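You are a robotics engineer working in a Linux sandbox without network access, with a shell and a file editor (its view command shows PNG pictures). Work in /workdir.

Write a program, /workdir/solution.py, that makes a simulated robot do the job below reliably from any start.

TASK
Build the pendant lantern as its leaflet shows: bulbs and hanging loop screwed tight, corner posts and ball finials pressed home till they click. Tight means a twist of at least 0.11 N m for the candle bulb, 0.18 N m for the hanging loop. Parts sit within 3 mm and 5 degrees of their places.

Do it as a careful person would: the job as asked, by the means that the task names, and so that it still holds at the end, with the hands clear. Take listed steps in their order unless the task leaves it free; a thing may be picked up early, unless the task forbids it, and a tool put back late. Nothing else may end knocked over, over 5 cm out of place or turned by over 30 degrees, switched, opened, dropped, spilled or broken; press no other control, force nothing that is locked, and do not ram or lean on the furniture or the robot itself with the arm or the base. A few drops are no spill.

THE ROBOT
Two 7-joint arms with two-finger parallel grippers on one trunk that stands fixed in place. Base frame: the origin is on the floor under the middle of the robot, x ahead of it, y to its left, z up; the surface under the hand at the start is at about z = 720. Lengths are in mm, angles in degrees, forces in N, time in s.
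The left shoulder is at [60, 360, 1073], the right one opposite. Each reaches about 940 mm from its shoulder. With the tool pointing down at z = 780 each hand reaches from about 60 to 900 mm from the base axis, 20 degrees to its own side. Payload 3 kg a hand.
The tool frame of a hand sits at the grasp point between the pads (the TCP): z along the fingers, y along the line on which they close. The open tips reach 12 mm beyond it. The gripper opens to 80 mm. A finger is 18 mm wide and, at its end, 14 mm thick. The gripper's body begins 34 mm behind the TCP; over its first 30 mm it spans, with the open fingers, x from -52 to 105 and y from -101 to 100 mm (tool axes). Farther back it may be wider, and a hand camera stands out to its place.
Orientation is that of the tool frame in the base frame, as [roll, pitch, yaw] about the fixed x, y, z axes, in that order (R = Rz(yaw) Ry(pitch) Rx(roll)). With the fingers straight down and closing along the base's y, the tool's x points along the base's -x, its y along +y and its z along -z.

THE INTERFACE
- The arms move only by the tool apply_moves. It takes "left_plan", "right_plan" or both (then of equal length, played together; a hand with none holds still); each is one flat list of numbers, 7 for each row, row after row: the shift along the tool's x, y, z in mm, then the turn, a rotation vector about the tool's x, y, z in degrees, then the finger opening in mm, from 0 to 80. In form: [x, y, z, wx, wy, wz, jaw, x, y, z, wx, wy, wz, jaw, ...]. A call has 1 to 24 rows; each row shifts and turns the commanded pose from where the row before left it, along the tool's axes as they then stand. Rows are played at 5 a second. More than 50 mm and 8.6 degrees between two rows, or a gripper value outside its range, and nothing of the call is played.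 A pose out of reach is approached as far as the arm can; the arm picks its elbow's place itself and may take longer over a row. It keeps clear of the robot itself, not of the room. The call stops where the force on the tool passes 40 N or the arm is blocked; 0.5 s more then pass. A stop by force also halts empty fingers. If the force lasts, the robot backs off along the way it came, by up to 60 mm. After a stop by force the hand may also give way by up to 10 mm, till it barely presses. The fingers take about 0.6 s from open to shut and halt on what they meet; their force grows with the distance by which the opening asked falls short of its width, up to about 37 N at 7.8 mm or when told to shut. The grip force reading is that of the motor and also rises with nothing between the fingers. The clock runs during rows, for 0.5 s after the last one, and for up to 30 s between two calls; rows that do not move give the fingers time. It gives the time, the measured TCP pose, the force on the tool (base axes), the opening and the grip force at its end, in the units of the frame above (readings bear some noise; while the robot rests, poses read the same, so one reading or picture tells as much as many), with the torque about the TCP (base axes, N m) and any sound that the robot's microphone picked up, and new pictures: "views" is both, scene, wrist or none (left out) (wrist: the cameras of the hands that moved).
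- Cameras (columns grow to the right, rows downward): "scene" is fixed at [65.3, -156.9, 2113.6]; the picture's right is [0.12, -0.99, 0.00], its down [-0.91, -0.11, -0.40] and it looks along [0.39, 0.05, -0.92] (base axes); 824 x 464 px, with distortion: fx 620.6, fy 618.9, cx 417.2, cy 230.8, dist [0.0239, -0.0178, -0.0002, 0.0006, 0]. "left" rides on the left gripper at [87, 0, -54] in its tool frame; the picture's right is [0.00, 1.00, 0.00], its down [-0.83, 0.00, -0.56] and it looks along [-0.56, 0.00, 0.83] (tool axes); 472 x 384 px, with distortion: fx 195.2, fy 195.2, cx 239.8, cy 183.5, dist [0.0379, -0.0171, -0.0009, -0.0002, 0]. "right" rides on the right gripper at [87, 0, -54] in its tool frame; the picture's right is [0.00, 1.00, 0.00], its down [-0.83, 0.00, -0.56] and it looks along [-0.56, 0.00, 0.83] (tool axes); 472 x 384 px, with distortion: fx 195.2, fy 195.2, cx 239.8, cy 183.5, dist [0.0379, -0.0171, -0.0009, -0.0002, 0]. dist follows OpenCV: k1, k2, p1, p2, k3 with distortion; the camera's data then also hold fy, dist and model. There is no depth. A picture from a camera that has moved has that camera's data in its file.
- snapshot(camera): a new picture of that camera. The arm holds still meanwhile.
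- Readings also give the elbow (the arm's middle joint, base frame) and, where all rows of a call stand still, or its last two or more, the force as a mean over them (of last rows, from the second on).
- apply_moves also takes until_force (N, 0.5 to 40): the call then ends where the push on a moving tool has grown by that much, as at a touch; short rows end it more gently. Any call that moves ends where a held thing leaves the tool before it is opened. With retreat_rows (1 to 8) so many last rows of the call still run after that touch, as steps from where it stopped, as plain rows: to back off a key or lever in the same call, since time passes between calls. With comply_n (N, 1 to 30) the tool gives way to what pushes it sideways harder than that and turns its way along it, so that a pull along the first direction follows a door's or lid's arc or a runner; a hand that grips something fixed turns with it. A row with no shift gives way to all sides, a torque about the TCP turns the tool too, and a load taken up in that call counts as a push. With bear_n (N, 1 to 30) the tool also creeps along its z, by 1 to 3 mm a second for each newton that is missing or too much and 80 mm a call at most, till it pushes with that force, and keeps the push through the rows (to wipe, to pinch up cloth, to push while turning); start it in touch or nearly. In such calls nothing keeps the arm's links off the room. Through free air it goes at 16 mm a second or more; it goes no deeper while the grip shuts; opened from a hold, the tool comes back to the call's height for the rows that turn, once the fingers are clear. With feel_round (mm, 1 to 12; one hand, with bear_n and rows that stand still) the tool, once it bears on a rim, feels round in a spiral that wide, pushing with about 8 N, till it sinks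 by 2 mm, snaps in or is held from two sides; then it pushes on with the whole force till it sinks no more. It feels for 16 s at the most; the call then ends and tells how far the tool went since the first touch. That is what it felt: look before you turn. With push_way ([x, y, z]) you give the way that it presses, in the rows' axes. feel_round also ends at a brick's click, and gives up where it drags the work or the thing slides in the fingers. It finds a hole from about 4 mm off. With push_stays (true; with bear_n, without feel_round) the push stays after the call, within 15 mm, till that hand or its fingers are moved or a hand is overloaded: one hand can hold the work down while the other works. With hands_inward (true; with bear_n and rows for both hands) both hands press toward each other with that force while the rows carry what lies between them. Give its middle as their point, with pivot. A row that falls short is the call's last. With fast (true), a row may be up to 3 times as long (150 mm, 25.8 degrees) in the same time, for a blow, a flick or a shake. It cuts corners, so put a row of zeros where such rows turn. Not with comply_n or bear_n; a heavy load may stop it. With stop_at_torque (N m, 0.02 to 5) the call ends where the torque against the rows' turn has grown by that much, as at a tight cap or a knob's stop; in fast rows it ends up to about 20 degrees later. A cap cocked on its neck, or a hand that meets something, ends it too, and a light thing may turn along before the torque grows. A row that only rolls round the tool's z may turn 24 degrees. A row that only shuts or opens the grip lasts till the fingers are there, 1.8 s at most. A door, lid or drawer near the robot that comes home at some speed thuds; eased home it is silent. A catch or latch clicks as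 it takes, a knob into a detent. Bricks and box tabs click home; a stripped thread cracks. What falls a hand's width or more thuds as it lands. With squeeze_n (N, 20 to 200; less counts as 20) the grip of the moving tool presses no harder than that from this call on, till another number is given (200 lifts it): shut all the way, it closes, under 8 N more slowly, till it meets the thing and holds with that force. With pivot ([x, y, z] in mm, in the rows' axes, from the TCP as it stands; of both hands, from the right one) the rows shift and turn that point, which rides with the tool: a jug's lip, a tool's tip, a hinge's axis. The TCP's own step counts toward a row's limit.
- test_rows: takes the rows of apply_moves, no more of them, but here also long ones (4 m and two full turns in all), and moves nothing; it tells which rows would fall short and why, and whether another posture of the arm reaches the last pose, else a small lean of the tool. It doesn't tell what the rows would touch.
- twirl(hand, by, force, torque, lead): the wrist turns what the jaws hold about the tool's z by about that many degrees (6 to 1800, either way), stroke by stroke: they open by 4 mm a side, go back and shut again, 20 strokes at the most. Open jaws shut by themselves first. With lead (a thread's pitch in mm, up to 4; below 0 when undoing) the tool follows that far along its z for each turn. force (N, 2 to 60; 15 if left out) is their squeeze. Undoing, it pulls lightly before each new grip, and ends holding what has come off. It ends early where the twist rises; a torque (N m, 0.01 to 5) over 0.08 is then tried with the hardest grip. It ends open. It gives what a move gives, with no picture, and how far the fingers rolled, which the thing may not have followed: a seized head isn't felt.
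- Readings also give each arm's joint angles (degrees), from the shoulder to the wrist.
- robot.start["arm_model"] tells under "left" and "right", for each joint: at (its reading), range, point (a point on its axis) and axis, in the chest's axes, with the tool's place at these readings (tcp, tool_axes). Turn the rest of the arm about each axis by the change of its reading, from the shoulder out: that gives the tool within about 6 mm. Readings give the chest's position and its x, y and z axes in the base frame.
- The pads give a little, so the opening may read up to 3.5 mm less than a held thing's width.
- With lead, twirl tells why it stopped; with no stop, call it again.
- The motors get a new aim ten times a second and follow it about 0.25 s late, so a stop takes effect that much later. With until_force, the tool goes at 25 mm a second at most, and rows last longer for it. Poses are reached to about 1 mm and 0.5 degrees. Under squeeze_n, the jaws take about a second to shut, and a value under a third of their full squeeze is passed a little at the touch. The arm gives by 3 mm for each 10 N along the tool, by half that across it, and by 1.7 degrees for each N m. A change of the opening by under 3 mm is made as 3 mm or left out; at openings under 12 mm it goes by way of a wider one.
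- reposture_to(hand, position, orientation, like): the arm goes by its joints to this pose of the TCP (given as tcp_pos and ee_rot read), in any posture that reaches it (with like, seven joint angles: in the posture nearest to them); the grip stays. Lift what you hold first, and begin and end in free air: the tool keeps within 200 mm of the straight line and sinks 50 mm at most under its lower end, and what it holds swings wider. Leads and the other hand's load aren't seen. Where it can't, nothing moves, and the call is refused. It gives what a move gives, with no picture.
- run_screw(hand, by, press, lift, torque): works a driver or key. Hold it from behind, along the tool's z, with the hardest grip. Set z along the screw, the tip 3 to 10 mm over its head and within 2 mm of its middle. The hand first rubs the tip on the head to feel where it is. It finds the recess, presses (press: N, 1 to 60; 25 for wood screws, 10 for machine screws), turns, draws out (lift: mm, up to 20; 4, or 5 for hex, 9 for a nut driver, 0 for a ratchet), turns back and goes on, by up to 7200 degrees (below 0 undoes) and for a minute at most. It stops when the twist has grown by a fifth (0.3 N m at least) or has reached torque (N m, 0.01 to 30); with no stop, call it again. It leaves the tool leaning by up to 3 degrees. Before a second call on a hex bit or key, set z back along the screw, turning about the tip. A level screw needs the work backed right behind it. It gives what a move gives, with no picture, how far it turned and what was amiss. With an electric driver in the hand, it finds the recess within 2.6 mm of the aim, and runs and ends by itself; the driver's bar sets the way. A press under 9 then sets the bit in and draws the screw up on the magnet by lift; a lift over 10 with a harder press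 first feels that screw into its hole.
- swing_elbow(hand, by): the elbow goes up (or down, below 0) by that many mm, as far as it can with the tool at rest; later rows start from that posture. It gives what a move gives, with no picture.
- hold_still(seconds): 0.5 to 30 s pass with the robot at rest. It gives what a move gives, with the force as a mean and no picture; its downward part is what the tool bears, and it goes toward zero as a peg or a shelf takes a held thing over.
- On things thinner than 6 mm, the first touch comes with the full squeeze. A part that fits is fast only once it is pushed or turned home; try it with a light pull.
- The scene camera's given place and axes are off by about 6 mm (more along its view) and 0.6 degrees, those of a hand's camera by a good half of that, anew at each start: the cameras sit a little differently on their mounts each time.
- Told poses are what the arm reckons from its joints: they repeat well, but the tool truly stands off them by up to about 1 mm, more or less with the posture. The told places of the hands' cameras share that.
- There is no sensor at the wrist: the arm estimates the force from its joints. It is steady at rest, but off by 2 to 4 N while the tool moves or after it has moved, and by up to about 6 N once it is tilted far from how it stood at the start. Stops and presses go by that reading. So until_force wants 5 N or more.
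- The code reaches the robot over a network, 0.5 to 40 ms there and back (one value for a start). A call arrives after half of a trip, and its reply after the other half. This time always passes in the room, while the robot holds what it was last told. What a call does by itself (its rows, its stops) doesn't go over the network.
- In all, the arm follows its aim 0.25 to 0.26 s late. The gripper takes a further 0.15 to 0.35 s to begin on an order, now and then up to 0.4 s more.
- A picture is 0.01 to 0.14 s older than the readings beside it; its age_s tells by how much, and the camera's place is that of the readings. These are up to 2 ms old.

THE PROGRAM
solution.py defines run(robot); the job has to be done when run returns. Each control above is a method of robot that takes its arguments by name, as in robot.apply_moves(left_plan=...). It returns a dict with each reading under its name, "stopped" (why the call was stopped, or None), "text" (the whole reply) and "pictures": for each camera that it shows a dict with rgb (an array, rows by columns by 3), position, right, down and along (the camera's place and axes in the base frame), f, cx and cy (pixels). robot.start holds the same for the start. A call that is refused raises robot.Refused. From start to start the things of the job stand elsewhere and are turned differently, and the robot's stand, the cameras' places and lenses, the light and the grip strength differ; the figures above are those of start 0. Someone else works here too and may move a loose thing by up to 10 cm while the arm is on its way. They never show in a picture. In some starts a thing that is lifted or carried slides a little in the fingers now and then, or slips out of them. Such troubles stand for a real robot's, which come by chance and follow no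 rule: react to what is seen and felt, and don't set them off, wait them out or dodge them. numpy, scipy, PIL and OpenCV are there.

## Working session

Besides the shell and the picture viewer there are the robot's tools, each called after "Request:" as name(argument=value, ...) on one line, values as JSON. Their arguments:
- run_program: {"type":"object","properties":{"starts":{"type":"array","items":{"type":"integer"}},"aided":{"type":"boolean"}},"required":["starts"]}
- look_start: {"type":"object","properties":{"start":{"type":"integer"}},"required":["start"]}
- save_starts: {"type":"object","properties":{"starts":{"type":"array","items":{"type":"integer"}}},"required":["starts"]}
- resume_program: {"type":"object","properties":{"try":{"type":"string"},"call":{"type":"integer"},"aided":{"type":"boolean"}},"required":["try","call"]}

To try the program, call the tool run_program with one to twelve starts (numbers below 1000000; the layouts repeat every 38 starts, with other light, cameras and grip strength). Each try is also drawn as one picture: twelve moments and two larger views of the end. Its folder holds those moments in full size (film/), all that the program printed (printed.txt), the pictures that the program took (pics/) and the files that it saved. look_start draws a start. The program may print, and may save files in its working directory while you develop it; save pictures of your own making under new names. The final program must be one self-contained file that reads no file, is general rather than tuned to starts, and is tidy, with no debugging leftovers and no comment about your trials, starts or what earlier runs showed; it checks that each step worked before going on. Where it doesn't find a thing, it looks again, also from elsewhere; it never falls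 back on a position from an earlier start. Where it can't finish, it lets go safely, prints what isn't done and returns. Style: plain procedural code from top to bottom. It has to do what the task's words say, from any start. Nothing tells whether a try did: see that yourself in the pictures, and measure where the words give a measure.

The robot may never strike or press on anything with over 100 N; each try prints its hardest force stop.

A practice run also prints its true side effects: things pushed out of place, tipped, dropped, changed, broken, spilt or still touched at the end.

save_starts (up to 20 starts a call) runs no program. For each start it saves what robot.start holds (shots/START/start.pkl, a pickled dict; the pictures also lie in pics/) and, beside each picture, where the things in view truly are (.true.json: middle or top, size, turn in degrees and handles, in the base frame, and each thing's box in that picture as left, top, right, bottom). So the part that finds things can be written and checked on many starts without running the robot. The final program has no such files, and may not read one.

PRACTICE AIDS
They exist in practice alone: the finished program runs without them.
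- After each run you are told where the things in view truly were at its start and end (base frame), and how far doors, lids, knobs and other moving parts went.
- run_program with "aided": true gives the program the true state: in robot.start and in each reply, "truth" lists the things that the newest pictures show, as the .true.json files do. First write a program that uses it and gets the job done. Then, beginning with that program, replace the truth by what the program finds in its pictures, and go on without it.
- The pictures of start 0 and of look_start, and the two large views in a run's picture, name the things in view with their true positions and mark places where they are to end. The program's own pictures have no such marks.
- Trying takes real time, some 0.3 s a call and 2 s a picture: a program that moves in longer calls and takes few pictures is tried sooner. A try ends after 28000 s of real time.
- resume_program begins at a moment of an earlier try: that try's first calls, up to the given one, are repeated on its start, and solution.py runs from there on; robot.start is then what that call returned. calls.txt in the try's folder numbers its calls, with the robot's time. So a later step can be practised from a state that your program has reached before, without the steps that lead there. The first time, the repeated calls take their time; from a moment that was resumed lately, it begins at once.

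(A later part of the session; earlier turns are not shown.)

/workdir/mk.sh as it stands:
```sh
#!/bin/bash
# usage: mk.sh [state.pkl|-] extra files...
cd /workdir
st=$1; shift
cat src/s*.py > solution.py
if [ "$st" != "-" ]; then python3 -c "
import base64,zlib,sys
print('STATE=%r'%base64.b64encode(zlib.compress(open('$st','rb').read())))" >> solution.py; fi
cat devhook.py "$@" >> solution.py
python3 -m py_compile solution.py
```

```bash
cd /workdir && cat src/s5_arm.py src/s6_room.py
```

```text
# ---------------------------------------------------------------- the arms

LINK = {"clicked": False}  # the robot, its latest readings, and whether the part in work has clicked
ARMS = {hand: {} for hand in HANDS}  # each arm's model, commanded pose and opening, and what it holds


class Setback(Exception):
    """A step did not come off."""


def connect(robot):
    LINK.update(robot=robot, readings=robot.start)
    chest = shift(*robot.start["chest position"])
    chest[:3, :3] = np.transpose(robot.start["chest axes"])
    for hand in HANDS:
        model = robot.start["arm_model"][hand]
        tool = shift(*model["tcp"])
        tool[:3, :3] = Rotation.from_matrix(np.transpose(model["tool_axes"])).as_matrix()
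        ARMS[hand].update(at=np.array(model["at"]), range=np.array(model["range"]), tool=chest @ tool,
                          points=carry(chest, model["point"]), axes=unit(model["axis"]) @ chest[:3, :3].T,
                          aim=tool_pose(hand), rests=0, jaw=80.0, load=None)


def other_hand(hand):
    return HANDS[hand == HANDS[0]]


def reading(hand, name):
    return np.array(LINK["readings"][f"{hand}_{name}"], float)


def tool_pose(hand):
    pose = shift(*reading(hand, "tcp_pos"))
    pose[:3, :3] = Rotation.from_euler("xyz", reading(hand, "ee_rot"), degrees=True).as_matrix()
    return pose


def holds(hand):
    return reading(hand, "grip_width") > 2


def command(name, **arguments):
    try:
        LINK["readings"] = getattr(LINK["robot"], name)(**arguments)
    except LINK["robot"].Refused as refusal:
        raise Setback(f"{name} was refused: {refusal}") from refusal
    LINK["clicked"] |= any(sound in str(LINK["readings"].get("heard")) for sound in ("snap", "click"))
    return LINK["readings"]


def hand_pose(place, yaw, lean=0.0, roll=0.0):
    """A tool pose. With no lean it points down and its camera looks toward yaw; lean raises the camera."""
    return shift(*place) @ turn(z=yaw) @ turn(x=roll) @ turn(y=lean + 180.0)


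def hand_angles(hand, pose):
    """A tool pose's yaw, lean and roll, the yaw on the turn that suits the wrist."""
    across, along = pose[:3, 1], pose[:3, 2]
    middle = easy_yaw(hand, pose[:3, 3])
    yaw = middle + wrap(heading(across) - 90 - middle)
    roll = np.degrees(np.arcsin(np.clip(across[2], -1, 1)))
    along = along @ (turn(z=yaw) @ turn(x=roll))[:3, :3]
    return np.array([yaw, np.degrees(np.arctan2(-along[0], -along[2])), roll])


def bearing(hand, place):
    return heading(np.asarray(place)[:2] - ARMS[hand]["points"][0, :2])


def stretch(hand, place):
    return float(np.linalg.norm(np.asarray(place)[:2] - ARMS[hand]["points"][0, :2]))


def easy_yaw(hand, place):
    """The yaw at which the last joint is in the middle of its range."""
    return bearing(hand, place) - ARMS[hand]["axes"][0, 2] * ARMS[hand]["range"][6].mean()


def arm_frames(hand, joints):
    """For rows of joint angles: the tool poses and each joint's point and axis."""
    arm = ARMS[hand]
    frames = np.tile(np.eye(4), (len(joints), 1, 1))
    points, axes = [], []
    for point, axis, change in zip(arm["points"], arm["axes"], np.radians(joints - arm["at"]).T):
        points.append(frames[:, :3, :3] @ point + frames[:, :3, 3])
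        axes.append(frames[:, :3, :3] @ axis)
        cross = np.cross(np.eye(3), axis)
        step = np.tile(np.eye(4), (len(joints), 1, 1))
        step[:, :3, :3] += np.sin(change)[:, None, None] * cross + (1 - np.cos(change))[:, None, None] * (cross @ cross)
        step[:, :3, 3] = point - step[:, :3, :3] @ point
        frames = frames @ step
    return frames @ arm["tool"], np.stack(points, 1), np.stack(axes, 1)


def stepped(hand, joints, poses, wish=0.0):
    """Rows of joint angles moved toward tool poses by the least motion, as the robot does it."""
    tools, points, axes = arm_frames(hand, joints)
    twist = Rotation.from_matrix(poses[:, :3, :3] @ tools[:, :3, :3].transpose(0, 2, 1)).as_rotvec()
    error = np.hstack([(poses[:, :3, 3] - tools[:, :3, 3]) / 300, twist])
    effect = np.concatenate([np.cross(axes, tools[:, None, :3, 3] - points) / 300, axes], axis=2)
    left = error - np.einsum("nij,ni->nj", effect, np.radians(wish + 0 * joints))
    weights = np.linalg.solve(effect.transpose(0, 2, 1) @ effect + 0.0005 * np.eye(6), left[..., None])
    step = wish + np.degrees(effect @ weights)[..., 0]
    return joints + step / np.maximum(np.abs(step).max(1, keepdims=True) / 20, 1)


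def spare_turn(hand, joints, poses):
    """How far each row of joint angles stays from the limits; below zero where it misses its pose."""
    low, high = ARMS[hand]["range"].T
    low = low + (0, 0, 0, 28, 0, 0, 0)  # the elbow is straight well before its stop
    spare = np.minimum(joints - low, high - joints).min(1)
    miss = np.linalg.norm((arm_frames(hand, joints)[0] - poses)[:, :3] * (100, 100, 100, 1), axis=(1, 2))
    return np.where(miss < 1.5, np.minimum(spare, 85 - np.abs(joints[:, 2])), -1.0)


def postures(hand, poses):
    """The joint angles at these tool poses, when the arm comes from above with its elbow up."""
    poses, side = np.array(poses), ARMS[hand]["axes"][0, 2]
    starts, joints = [], []
    for pose in poses:
        yaw, way = hand_angles(hand, pose)[0], bearing(hand, pose[:3, 3])
        inward = turn(z=way)[:3, 0] * min(650 - stretch(hand, pose[:3, 3]), 0)
        starts.append(hand_pose(pose[:3, 3] + inward + 60 * UP, yaw))
        joints.append([side * way, 25, 0, 120, 0, 35, side * (way - yaw)])
    starts, joints = np.array(starts), np.array(joints)
    for _ in range(8):
        joints = stepped(hand, joints, starts, -joints * (0, 0, 1, 0, 0, 0, 0))
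    turns = Rotation.from_matrix(starts[:, :3, :3].transpose(0, 2, 1) @ poses[:, :3, :3]).as_rotvec()
    for share in np.minimum(np.arange(1, 25) / 20, 1):
        between = starts + share * (poses - starts)
        between[:, :3, :3] = starts[:, :3, :3] @ Rotation.from_rotvec(share * turns).as_matrix()
        joints = stepped(hand, joints, between)
    return joints


def follow(hand, joints, poses):
    """The joint angles that the arm goes through along these poses."""
    rows = [np.array(joints, float)[None]]
    for pose in poses:
        rows.append(stepped(hand, stepped(hand, rows[-1], pose[None]), pose[None]))
    return np.vstack(rows[1:])


def blend(a, b, share):
    pose = a @ turn(*(turn_between(a, b) * share))
    pose[:3, 3] += (b[:3, 3] - a[:3, 3]) * share
    return pose


def play(hand, poses, **options):
    """Play one row to each pose. Gives why it stopped, or None."""
    arm = ARMS[hand]
    for first in range(0, len(poses), 24):
        rows = []
        for pose in poses[first:first + 24]:
            rows += [*carry(inverse(arm["aim"]), pose[:3, 3]), *turn_between(arm["aim"], pose), arm["jaw"]]
            arm["aim"] = pose
        stopped = command("apply_moves", **{f"{hand}_plan": [float(v) for v in rows]}, **options)["stopped"]
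        if stopped and "left the tool" in stopped:
            command("hold_still", seconds=1.0)
        actual = tool_pose(hand)
        astray = apart(arm["aim"], actual) > 8 or np.linalg.norm(turn_between(arm["aim"], actual)) > 3
        if stopped or astray:
            arm.update(aim=actual, rests=0)
        if arm["load"] and arm["jaw"] == 0 and not holds(hand):
            raise Setback(f"the {arm['load']['kind']} slipped out of the fingers")
        if stopped or astray and first + 24 < len(poses):
            return stopped or f"the {hand} hand fell short"
    return None


def line(a, b, speed):
    """The poses of the rows from a to b, at so many mm a row."""
    count = max(apart(a, b) / speed, np.linalg.norm(turn_between(a, b)) / min(8.0, speed), 1)
    return [blend(a, b, share) for share in np.linspace(0, 1, int(np.ceil(count)) + 1)[1:]]


def settle(hand):
    """Come to rest in free air, and learn from the reading where the commanded pose lies."""
    arm = ARMS[hand]
    play(hand, [arm["aim"]])
    arm["rests"] = min(arm["rests"] + 1, 4)
    arm["aim"] = blend(arm["aim"], tool_pose(hand), 1 / arm["rests"])


def move(hand, pose, speed=15.0):
    """A straight move through free air."""
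    stopped = play(hand, line(ARMS[hand]["aim"], pose, speed))
    if stopped:
        raise Setback(stopped)


def set_jaws(hand, opening, squeeze=200):
    ARMS[hand]["jaw"] = float(np.clip(opening, 0, 80))
    play(hand, [ARMS[hand]["aim"]] * 4, squeeze_n=squeeze)
    return float(reading(hand, "grip_width"))


def look(hand):
    settle(hand)
    picture = LINK["robot"].snapshot(camera=hand)["pictures"][hand]
    return make_view(picture, hand, tool_pose(hand), float(reading(hand, "grip_width")))


# ---------------------------------------------------------------- room to move

THINGS = []  # everything of the kit: kind, pose, and seat (its pose on the base) once it is built in
ROOM = {"edges": np.zeros((1, 3)), "clutter": np.zeros((0, 3))}  # the table's edges, and whatever else stands on it
PALM_BOXES = np.array([[(-24, -103, -62), (24, 103, -34)], [(-32, -103, -150), (32, 103, -55)],
                       [(-52, -19, -85), (-20, 19, -43)], [(25, -7, -112), (62, 7, -78)],
                       [(55, -7, -94), (90, 7, -62)]], float)
PALM_CORNERS = np.array([corner for low_high in PALM_BOXES for corner in itertools.product(*low_high.T)])
CAMERA_BALL = (94.0, 0.0, -63.0), 23.0
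SURVEY_Z = TABLE_Z + 320.0  # a hand at this height clears everything on the table


def skin(form, gap=5.0):
    """Points all over a shape's surface."""
    points = [form["corners"], form["creases"][:, :3]]
    for solid in form["solids"]:
        low, high, planes = solid["corners"].min(0), solid["corners"].max(0), solid["planes"]
        grid = np.array(list(itertools.product(*[np.linspace(a, b, int((b - a) / gap) + 2) for a, b in zip(low, high)])))
        heights = grid @ planes[:, :3].T + planes[:, 3]
        onto = grid - heights.max(1)[:, None] * planes[heights.argmax(1), :3]
        points.append(onto[np.abs(heights.max(1)) < gap / 2])
    points = np.vstack(points)
    return points[np.unique(np.round(points / (0.7 * gap)), axis=0, return_index=True)[1]]


SKINS = {kind: skin(form) for kind, form in SHAPES.items()}


def every(kind):
    return [thing for thing in THINGS if thing["kind"] == kind]


def the(kind):
    if not every(kind):
        raise Setback(f"the {kind} is not to be seen")
    return every(kind)[0]


def besides(*left_out):
    """The things that rest somewhere, but for these."""
    left_out += tuple(ARMS[hand]["load"] for hand in HANDS)
    return [thing for thing in THINGS if not any(thing is other for other in left_out)]


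def posed(things):
    return [(SHAPES[thing["kind"]], thing["pose"]) for thing in things]


def middle_of(kind, pose):
    return carry(pose, SHAPES[kind]["middle"])


def within_table(points):
    """How far points lie inside the table's edge."""
    return -(np.asarray(points)[..., :2] @ ROOM["edges"][:, :2].T + ROOM["edges"][:, 2]).max(-1)


def obstacles(things):
    return np.vstack([ROOM["clutter"]] + [carry(thing["pose"], SKINS[thing["kind"]]) for thing in things])


def box_distance(points, boxes):
    if len(points) == 0:
        return 99.0
    outside = np.maximum(np.maximum(boxes[:, 0] - points[:, None], points[:, None] - boxes[:, 1]), 0)
    return float(np.sqrt((outside * outside).sum(2).min()))


def hand_room(pose, jaw, points):
    """The room that the fingers, palm and camera have among these points, up to 40 mm."""
    local = carry(inverse(pose), points)
    local = local[(np.abs(local - (43, 0, -70)) < (115, 145, 122)).all(1)]
    local[:, 1] = np.abs(local[:, 1])
    fingers = np.array([[(-9, 0, -7), (9, 15, 12)], [(-10, 9, -14), (10, 22, -7)],
                        [(-10, 13, -36), (10, 27, -14)]]) + (0, jaw / 2, 0)
    middle, radius = CAMERA_BALL
    body = min(box_distance(local, PALM_BOXES), np.linalg.norm(local - middle, axis=1).min(initial=99) - radius,
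               carry(pose, PALM_CORNERS)[:, 2].min() - TABLE_Z, carry(pose, middle)[2] - radius - TABLE_Z)
    return min(box_distance(local, fingers), body - 1, 40.0)


def arm_balls(hand, joints):
    """Balls that cover the forearm and wrist, for rows of joint angles: centres and radii."""
    tools, points, axes = arm_frames(hand, joints)
    elbow, wrist, cross = points[:, 3], points[:, 4], axes[:, 5]
    balls = [(tools[:, :3, 3] - back * tools[:, :3, 2], radius) for back, radius in ((135, 47), (190, 52), (250, 55))]
    balls += [(wrist + side * cross, 58) for side in (-65, 0, 65)]
    balls += [(wrist + share * (elbow - wrist) + side * cross, 55) for share in (0.2, 0.4) for side in (-60, 60)]
    balls += [(wrist + share * (elbow - wrist), 85) for share in (0.6, 0.8, 1.0)]
    return np.stack([centre for centre, _ in balls], 1), np.array([radius for _, radius in balls])


def arm_room(hand, joints, tree):
    """The room that the arm has from the table, the other arm's foot and a tree of points, for rows of joint angles."""
    centres, radii = arm_balls(hand, joints)
    nearest = tree.query(centres, distance_upper_bound=140)[0]
    foot = np.linalg.norm(centres[..., :2] - ARMS[other_hand(hand)]["points"][0, :2], axis=-1) - 110
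    return (np.min([nearest, foot, centres[..., 2] - TABLE_Z], axis=0) - radii).min(1)


def load_room(load, pose, points):
    """The room that a held thing has among these points, up to 40 mm."""
    if load is None:
        return 40.0
    form, at = SHAPES[load["kind"]], pose @ load["grip"]
    near = points[(np.abs(points - carry(at, form["middle"])) < form["radius"] + 40).all(1)]
    return min(distance_to(form, at, near).min(initial=40.0), carry(at, form["corners"])[:, 2].min() - TABLE_Z)


def sweep(hand, a, b, speed):
    """The poses of the rows from a to b, turning the way round that the wrist can."""
    start, end = hand_angles(hand, a), hand_angles(hand, b)
    count = int(np.ceil(max(apart(a, b) / speed, np.linalg.norm(end - start) / min(7.5, 0.35 * speed), 1)))
    return [hand_pose(a[:3, 3] + share * (b[:3, 3] - a[:3, 3]), *(start + share * (end - start)))
            for share in np.linspace(0, 1, count + 1)[1:]]


def ways_up(hand, pose, level, clear):
    """Up to two poses at this level to which the hand can rise, straight up if it can."""
    rise = max(level - pose[2, 3], 0)
    inward = -carry(turn(z=bearing(hand, pose[:3, 3])), compass(8)[[0, 1, 7, 2, 6, 3, 5, 4]])
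    sides = [np.zeros(3)] + [out * way for out in (45, 110) for way in inward]
    tops = [shift(*(side + rise * UP)) @ pose for side in sides]
    reached = spare_turn(hand, postures(hand, tops), np.array(tops)) > 2
    return list(itertools.islice((top for top, good in zip(tops, reached) if good and clear(pose, top)), 2))


def routes(hand, start, goal, clear):
    """Ways from start to goal as lists of corners, the low and short ones first."""
    low, high = sorted((start[2, 3], goal[2, 3]))
    yield [goal]
    for level in [*np.arange(low, high - 20, 50), *(high + np.array([0, 25, 55, 90, 130, 180, 240, 310]))]:
        for up, over in itertools.product(*[ways_up(hand, pose, level, clear) for pose in (start, goal)]):
            middle = (up[:3, 3] + over[:3, 3]) / 2
            first, last = hand_angles(hand, up), hand_angles(hand, over)
            yield [up, over, goal]
            yield [up, hand_pose(over[:3, 3], *first), over, goal]
            yield [up, hand_pose(up[:3, 3], *last), over, goal]
            for out in (stretch(hand, middle), 560.0, 680.0, 420.0):
                place = middle + (out - stretch(hand, middle)) * turn(z=bearing(hand, middle))[:3, 0]
                yield [up, hand_pose(place, (first[0] + last[0]) / 2), over, goal]
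                yield [up, hand_pose(place, first[0]), hand_pose(place, last[0]), over, goal]


def find_way(hand, joints, start, goal, onward, jaw, load):
    """The corners of a way that keeps hand, load and arm clear and lets the arm go on to a pose, or None.

    A load keeps away from the table's edges if it can.
    """
    points = obstacles(besides())
    tree, known = cKDTree(points), {}

    def room(pose):
        key = pose.round(2).tobytes()
        if key not in known:
            known[key] = min(hand_room(pose, jaw, points), load_room(load, pose, points))
        return known[key]

    def inland(pose):
        return within_table(middle_of(load["kind"], pose @ load["grip"])) if load else np.inf

    def keeps(measure, poses, wanted, slack, growth):
        limits = [(end[:3, 3], measure(end) - slack) for end in (start, goal)]
        return all(measure(pose) >= min(wanted, *[least + np.linalg.norm((pose[:3, 3] - end) * growth) for end, least in limits])
                   for pose in poses)

    def clear(a, b):
        poses = sweep(hand, a, b, 15.0)
        return keeps(inland, poses, *brink) and keeps(room, poses, margin, 1, 0.01 * margin)

    present = arm_room(hand, joints[None], tree)[0]
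    for margin, brink in [(18.0, (130, 20, (0.25, 0.25, 0))), (12.0, (130, 25, 0)), (7.0, (-np.inf, 0, 0))][::1 if load else 2]:
        for corners in routes(hand, start, goal, clear):
            if all(clear(a, b) for a, b in zip([start] + corners, corners)):
                rows = [pose for a, b in zip([start] + corners, corners + [onward]) for pose in sweep(hand, a, b, 30.0)]
                angles = follow(hand, joints, rows)
                rooms = arm_room(hand, angles, tree)
                if (spare_turn(hand, angles, np.array(rows))[1:].min() > 0
                        and rooms.min() > min(margin, present - 2, max(rooms[-1] - 2, 0))):
                    return corners
    return None


def go_if_clear(hand, goal, onward):
    """Go to a pose if there is a clear way. Tells whether there was."""
    arm = ARMS[hand]
    jaw = max(arm["jaw"], float(reading(hand, "grip_width")))
    corners = find_way(hand, reading(hand, "joint angles"), arm["aim"], goal, onward, jaw, arm["load"])
    if corners is None:
        return False
    legs = [(a, b) for a, b in zip([arm["aim"]] + corners, corners) if b is goal or not np.allclose(a, b)]
    stopped = play(hand, [pose for a, b in legs for pose in sweep(hand, a, b, 25.0 if arm["load"] else 35.0) + [b]])
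    if stopped or apart(arm["aim"], goal) > 3 or np.linalg.norm(turn_between(arm["aim"], goal)) > 2:
        raise Setback(stopped or f"the {hand} hand fell short")
    return True


def make_way(hand, goal, onward):
    """Go to a pose, if need be with stops at which the elbow is lifted."""
    if go_if_clear(hand, goal, onward):
        return
    points = obstacles(besides())
    stops = [stop for stop in (shift(z=60) @ goal, hand_pose([*goal[:2, 3], SURVEY_Z], hand_angles(hand, goal)[0]))
             if min(hand_room(stop, 80, points), load_room(ARMS[hand]["load"], stop, points)) > 7]
    for stop in [None] + stops + stops[:1]:
        if stop is None or go_if_clear(hand, stop, stop):
            command("swing_elbow", hand=hand, by=300)
            ARMS[hand].update(aim=tool_pose(hand), rests=0)
            if go_if_clear(hand, goal, onward):
                return
    raise Setback(f"there is no clear way for the {hand} hand")


def park(hand):
    """Put a hand well out of the other's way, and bring its arm back into its easy posture."""
    side = np.sign(ARMS[hand]["points"][0, 1])
    pose = hand_pose((380, side * 560, SURVEY_Z + 40), side * 30)
    if apart(ARMS[hand]["aim"], pose) > 30:
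        make_way(hand, pose, pose)
        easy = postures(hand, [pose])[0]
        if np.abs(easy - reading(hand, "joint angles")).max() > 30:
            command("reposture_to", hand=hand, position=pose[:3, 3].tolist(), like=easy.tolist(),
                    orientation=Rotation.from_matrix(pose[:3, :3]).as_euler("xyz", degrees=True).tolist())
            ARMS[hand].update(aim=tool_pose(hand), rests=0)


def travel(hand, goal, onward=None):
    """Go to a pose in free air, in a posture from which the hand can go straight on to onward."""
    park(other_hand(hand))
    make_way(hand, goal, goal if onward is None else onward)
```

```bash
cd /workdir && cat src/s8_plan.py; ./mk.sh - && tail -3 solution.py; grep -c STATE= solution.py
```

```text
# ---------------------------------------------------------------- planning

MIDDLE = np.zeros((1, 2))
# The leaflet's steps. Heights are those of a part's foot over the table: where it meets what takes it,
# how low the hand brings it, and where it ends. It is gripped so far up its axis, standing and lying.
STEPS = {
    "cup": dict(places=STEMS, mouth=90, low=50, seat=22, standing=[12], lying=[6]),
    "sleeve": dict(places=STEMS, mouth=90, low=34.5, seat=34.2, standing=[45, 52], lying=[45, 35]),
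    "bulb": dict(places=STEMS, mouth=90, low=82.5, seat=75.3, standing=[56], lying=[42, 50, 34]),
    "post": dict(places=CORNERS, mouth=30.3, low=10, seat=8.5, standing=[166], lying=[166, 135, 105, 75]),
    "roof": dict(places=MIDDLE, mouth=203.5, low=183.5, seat=183.5, standing=[52], lying=[42]),
    "finial": dict(places=CORNERS, mouth=203.5, low=196, seat=194, standing=[19], lying=[14]),
    "collar": dict(places=MIDDLE, mouth=254.5, low=235.5, seat=235.5, standing=[12], lying=[6]),
    "loop": dict(places=MIDDLE, mouth=254.5, low=253.5, seat=247.5, standing=[43], lying=[8]),
}
ORDER = list(STEPS)
# How the tool may lean from the axis of a standing and of a lying part, and what that costs.
LEANS = {0: 0, 15: 1.5, 25: 3, 35: 4, 45: 5, -15: 2.5, -25: 4}
SIDE_LEANS = {-45: 0, -35: 1, -55: 1, -70: 2, -90: 1, -110: 2, -130: 3, 90: 1, 75: 1, 65: 2, 105: 2, 120: 2, 135: 3}
HARD = 25.0  # a cost at which a hand has hardly any room
LIFT, PUSH = 45.0, 38.0


def tool_for(kind, pose, grip, floor=TABLE_Z):
    """The tool pose for a grip on a resting thing, raised as far as the finger tips need to clear the floor."""
    tool = pose @ inverse(grip)
    wide = span(kind, grip) / 2 + 22 if abs(tool[2, 1]) > 0.05 else 0
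    lowest = carry(tool, list(itertools.product((-9, 9), (-wide, wide), (-7, 12))))[:, 2].min()
    way = UP - tool[2, 1] * tool[:3, 1]
    return shift(*way / max(way[2], 0.1) * max(floor + 1.6 - lowest, 0)) @ tool


def usable(kind, pose, ways):
    """The grips for those of these (cost, tool pose) pairs that come from above and keep the palm off the thing."""
    own = carry(pose, SKINS[kind])
    floors = [TABLE_Z] + ([own[:, 2].min() + 1] if own[:, 2].min() > TABLE_Z + 4 else [])
    tools = [(cost, tool, tool_for(kind, pose, inverse(tool) @ pose, floor))
             for cost, tool in ways for floor in floors if tool[2, 2] < -0.4]
    return [(cost, inverse(raised) @ pose) for cost, tool, raised in tools
            if apart(tool, raised) * -tool[2, 2] < 9.5 and hand_room(raised, 80, own) > 1]


def grips(kind, pose):
    """The ways to grip a resting thing across its axis: (cost, its pose in the tool frame)."""
    if lies(pose):
        spins, leans, heights = (90, 270), SIDE_LEANS, STEPS[kind]["lying"]
    else:
        spins, leans, heights = range(0, 360, {"post": 90, "loop": 180}.get(kind, 15)), LEANS, STEPS[kind]["standing"]
    return usable(kind, pose, [(cost + 2 * rank, pose @ hand_pose((0, 0, height), spin, lean)) for spin in spins
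                               for lean, cost in leans.items() for rank, height in enumerate(heights)])


def rough_grips(kind, pose):
    """These and further grips, good enough for moving a thing aside."""
    ways = []
    if lies(pose):
        along = heading(pose[:3, 2])
        heights = range(15, 166, 15) if kind == "post" else STEPS[kind]["lying"] + {"sleeve": [15]}.get(kind, [])
        ways += [(carry(pose, height * UP), along, off) for height in heights
                 for off in ([0] if kind == "post" else range(-30, 31, 10))]
        endwise = carry(pose, 7 * UP) + 16.5 * UP if kind == "loop" else middle_of(kind, pose)  # the loop by its nut's faces
        ways += [(endwise, along + 90, off) for off in range(-20, 21, 10)]
        ways += [(endwise + side * turn(z=along)[:3, 1], along + 90, 0) for side in (-4, 4)]
    elif kind == "loop":
        ways += [(carry(pose, STEPS[kind]["standing"][0] * UP), heading(pose[:3, 0]), off) for off in range(-40, 41, 10)]
    tools = [(4 + (abs(lean) + 2 * abs(off) + 4 * abs(roll)) / 10, hand_pose(place, yaw + off + side, lean, roll))
             for place, yaw, off in ways for side in (0, 180) for roll in (0, -14, 14, -26, 26)
             for lean in (-25, -15, 0, 8, 15, 25, 30, 35, 40, 45, 55)]
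    return grips(kind, pose) + [(cost, grip) for cost, grip in usable(kind, pose, tools) if span(kind, grip) < 58]


def span(kind, grip):
    """How far the fingers must open to pass a thing in this grip."""
    x, y, z = carry(grip, SKINS[kind]).T
    return 2 * np.abs(y[(np.maximum(np.hypot(x, z), np.abs(x) + z) < 25) & (z < 13)]).max(initial=5)


def strain(hand, tools, jaws, rise, points):
    """For each tool pose, how tight it is to stand there and to rise from there; infinite where the arm can't."""
    keys = np.column_stack([np.round(tools, 2).reshape(-1, 16), np.round(np.divide(jaws, 4))]) + 0.0
    _, first, again = np.unique(keys, axis=0, return_index=True, return_inverse=True)
    tools, jaws, costs = np.array(tools)[first], np.array(jaws)[first], np.full(len(first), np.inf)
    near = points[np.linalg.norm(points[:, :2] - tools[0, :2, 3], axis=1) < 210]
    rooms = np.array([40.0 * (stretch(hand, tool[:3, 3]) < 910) for tool in tools])
    for up in np.linspace(0, rise, 4):
        for i in np.flatnonzero(rooms > 1):
            rooms[i] = min(rooms[i], hand_room(shift(z=up) @ tools[i], jaws[i], near))
    free = rooms > 1
    if free.any():
        both = np.concatenate([tools[free], shift(z=rise) @ tools[free]])
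        joints = postures(hand, both)
        spare = spare_turn(hand, joints, both).reshape(2, -1).min(0)
        arm = arm_room(hand, joints, cKDTree(points)).reshape(2, -1).min(0)
        bent_back = np.maximum(5 - joints[:, 5], 0).reshape(2, -1).max(0)  # the wrist may swing round on its way there
        tight = 15 / rooms[free] + 40 / np.maximum(spare, 1) + 40 / np.maximum(arm, 1) + bent_back / 3
        costs[free] = np.where((spare > 2) & (arm > 3), tight, np.inf)
    return costs[again.ravel()]


def takes(kind, pose, ways, points):
    """Those of these ways to grip a thing in which a hand can take it up: (cost, hand, grip, opening)."""
    tools, jaws = [pose @ inverse(grip) for _, grip in ways], [span(kind, grip) + 6 for _, grip in ways]
    return [(cost + more, hand, grip, jaw) for hand in HANDS if ways
            for (cost, grip), jaw, more in zip(ways, jaws, strain(hand, tools, jaws, LIFT, points)) if more < np.inf]


def carries(kind, pose, taken, ends, rise, points):
    """The ways to bring a thing, so taken, to one of these poses, the easiest first: (cost, hand, grip, end)."""
    found = []
    for hand in HANDS:
        pairs = [(cost, grip, jaw, end) for cost, which, grip, jaw in taken if which == hand for end in ends]
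        if pairs:
            tools = [tool_for(kind, end, grip) if end[2, 3] < TABLE_Z + 25 else end @ inverse(grip) for _, grip, _, end in pairs]
            costs = strain(hand, tools, [pair[2] for pair in pairs], rise, points)
            found += [(cost + more + angle(pose[:3, :3] @ grip[1, :3], end[:3, :3] @ grip[1, :3]) / 200, hand, grip, end)
                      for (cost, grip, _, end), more in zip(pairs, costs) if more < np.inf]
    return sorted(found, key=lambda way: way[0])


def carries_to_seat(kind, pose, place, points):
    step = STEPS[kind]
    low = the("base")["pose"] @ shift(*place, step["low"])
    ends = [low @ turn(z=degrees) for degrees in range(0, 360, 90 if kind in ("post", "roof") else 15)]
    taken = takes(kind, pose, grips(kind, pose), points)
    return carries(kind, pose, taken, ends, step["mouth"] - step["low"] + 15, points)


def outlook(thing, step):
    """The obstacles that there will be round a thing after a step of the leaflet, or at its own turn."""
    kinds = ORDER[:ORDER.index(step) + 1]
    built = [{"kind": kind, "pose": the("base")["pose"] @ shift(*place, STEPS[kind]["seat"])}
             for kind in kinds for place in seat_order(kind)]
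    built = built[:-1] if step == thing["kind"] else built
    return obstacles(built + [other for other in besides(thing) if other["kind"] not in kinds])


def effort(thing, points):
    """How hard it is to take a thing up among these obstacles; infinite where no hand can."""
    kind, pose, least = thing["kind"], thing["pose"], np.inf
    for ways in (grips, rough_grips):
        if least > HARD:
            least = min([least] + [way[0] for way in takes(kind, pose, ways(kind, pose), points)])
    return least


def seat_order(kind):
    """A step's places, the one farthest from the shoulder nearest to the rack first."""
    return sorted(STEPS[kind]["places"], key=lambda place: -stretch("left", carry(the("base")["pose"], (*place, 0))))


def free_spots(thing):
    """Places on the table with room to set a thing down, the roomy and near ones first."""
    grid = table_grid(20.0, TABLE_Z).reshape(-1, 3)
    radius = 45 if thing["kind"] == "post" else SHAPES[thing["kind"]]["radius"]
    grid = grid[within_table(grid) > radius + 25]
    room = cKDTree(obstacles(besides(thing))[:, :2]).query(grid[:, :2])[0] - radius
    far = np.array([min(stretch(hand, place) for hand in HANDS) for place in grid])
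    worth = np.minimum(room, 50) - 0.05 * np.linalg.norm(grid - thing["pose"][:3, 3], axis=1) - 0.2 * np.maximum(far - 620, 0)
    spots = []
    for i in np.argsort(-worth):
        if room[i] > 8 and len(spots) < 12 and all(np.linalg.norm(grid[i] - spot) > 70 for spot in spots):
            spots.append(grid[i])
    return spots


def resting_places(thing):
    """Groups of like poses in which a thing can be set down on its way to its place, the handiest first."""
    kind, tree = thing["kind"], cKDTree(obstacles(besides(thing))[:, :2])
    if kind == "post" and not askew(thing):
        stops = [rack["pose"] @ shift(x, 0, RACK_FLOOR) for rack in every("rack") for x in RACK_SLOTS]
        yield from ([stop @ turn(z=degrees) for degrees in range(0, 360, 90)] for stop in stops
                    if all(apart(stop, post["pose"]) > 20 for post in every(kind)))
    for spot, rest in itertools.product(free_spots(thing), ways_to_rest(kind)):
        ends = [shift(*spot[:2]) @ turn(z=degrees) @ rest for degrees in range(0, 360, 45)]
        yield [end for end in ends if tree.query(carry(end, SKINS[kind])[:, :2])[0].min() > 8
               and within_table(carry(end, SKINS[kind])).min() > 0]


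def carries_aside(thing, place):
    """Ways to set a thing down where it can be taken to its place from."""
    kind, now = thing["kind"], obstacles(besides(thing))
    later = now if kind == "post" else outlook(thing, kind)
    taken, found = sorted(takes(kind, thing["pose"], rough_grips(kind, thing["pose"]), now), key=lambda way: way[0]), []
    for ends in filter(None, resting_places(thing)):
        fitting = (way for way in taken if hand_room(tool_for(kind, ends[0], way[2]), way[3], now[:0]) > 1)
        ways = carries(kind, thing["pose"], list(itertools.islice(fitting, 12)), ends, LIFT, now)
        for end in ends:
            way = next((way for way in ways if way[3] is end), None)
            onward = way and carries_to_seat(kind, end, place, later)
            if onward:
                found.append((way[0] + onward[0][0], *way[1:]))
        if len(found) > 5:
            break
    return sorted(found, key=lambda way: way[0])


def tips_behind(own, way):
    """The poses in which the shut fingers stand just behind these points, to push them this way: (cost, tool pose)."""
    across, middle = np.cross(UP, way), (own.min(0) + own.max(0)) / 2
    heights = np.linspace(own[:, 2].min() + 2, own[:, 2].max() - 5, 3)
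    for height, side, yaw, lean in itertools.product(heights, (0, -0.35, 0.35), np.arange(0, 360, 22.5), (0, 30, 45, 58, -20)):
        tool = hand_pose(middle + side * np.ptp(own @ across) * across, heading(way) + yaw, lean) @ shift(z=-8)
        tool[2, 3] += height - carry(tool, [(-9, 0, 12), (9, 0, 12)])[:, 2].min()
        if hand_room(tool, 0, own[:0]) < 2:
            continue
        while hand_room(tool, 0, own) < 2:
            tool = shift(*-2 * way) @ tool
        near = own[np.linalg.norm(own - carry(tool, 8 * UP), axis=1) < 30]
        if all(hand_room(shift(*12 * way + 3 * UP + off * across) @ tool, 0, near) <= 0 for off in (-5, 5)):
            yield (height - TABLE_Z) / 4 + 12 * abs(side) + abs(lean) / 10 + min(yaw % 90, -yaw % 90) / 10, tool


def pushes(own, points, ways, worth):
    """The pushes that slide these points one of these ways, the best first: (cost, hand, from, to).

    worth gives the cost of how things stand after a shift.
    """
    tree, middle, found = cKDTree(points), own.mean(0), []
    for way in ways:
        step, rooms = shift(*PUSH * way), [tree.query(own + share * PUSH * way)[0].min() for share in (0, 0.2, 0.5, 1)]
        if min(rooms) < min(rooms[0] - 1, 5) or within_table(carry(step, middle)) < min(within_table(middle) - 1, 60):
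            continue
        later = worth(step)
        tips = tips_behind(own[own[:, 2] < own[:, 2].min() + 28], way) if later < np.inf else []
        strokes = [(later + cost, shift(*-run_up * way) @ tool, step @ tool) for cost, tool in tips for run_up in (0, 20)]
        for hand in HANDS if strokes else ():
            costs, starts, ends = zip(*strokes)
            costs = (strain(hand, starts, [0] * len(starts), LIFT, np.vstack([points, own]))
                     + strain(hand, ends, [0] * len(ends), 0, np.vstack([points, carry(step, own)])) + costs)
            found += [(cost, hand, start, end) for cost, start, end in zip(costs, starts, ends) if cost < np.inf]
    return (push for push in sorted(found, key=lambda push: push[0])
            if all(hand_room(tool, 0, points) > 1 for tool in line(*push[2:], 8.0)))


def pushes_of(thing):
    """The pushes that slide a thing toward the open."""
    own, points = carry(thing["pose"], SKINS[thing["kind"]]), obstacles(besides(thing))
    tree = cKDTree(points)

    def worth(step):
        room = tree.query(carry(step, own))[0].min()
        return min(effort({**thing, "pose": step @ thing["pose"]}, points), 60 - min(room, 20))

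    return pushes(own, points, compass(16), worth)


def pushes_of_lantern(thing):
    """The pushes that slide the lantern square away, so that a thing beside it can be gripped."""
    base = the("base")
    built = [base] + [other for other in THINGS if other["seat"] is not None]
    own, rest = np.vstack([carry(one["pose"], SKINS[one["kind"]]) for one in built]), obstacles(besides(thing, *built))

    def worth(step):
        near_home = apart(step @ base["pose"], ROOM["home"]) < PUSH + 5
        return effort(thing, np.vstack([rest, carry(step, own)])) if near_home else np.inf

    return pushes(own, obstacles(besides(*built)), compass(4) @ base["pose"][:3, :3].T, worth)
def identify(kind, cloud, views):
    n = len(THINGS); _identify(kind, cloud, views)
    note('IDENTIFY', kind, cloud.mean(0), len(cloud), len(views), desc(THINGS[-1]['pose']) if len(THINGS) > n else None, true_near(TN.get(kind, kind), cloud.mean(0)))
0
```

```bash
cd /workdir && ./mk.sh - && wc -l solution.py && grep -c "^STATE=" solution.py; ls runs | tail -5
```

```text
2144 solution.py
0
036_start47
036_start49
036_start50
036_start51
037_start19
```

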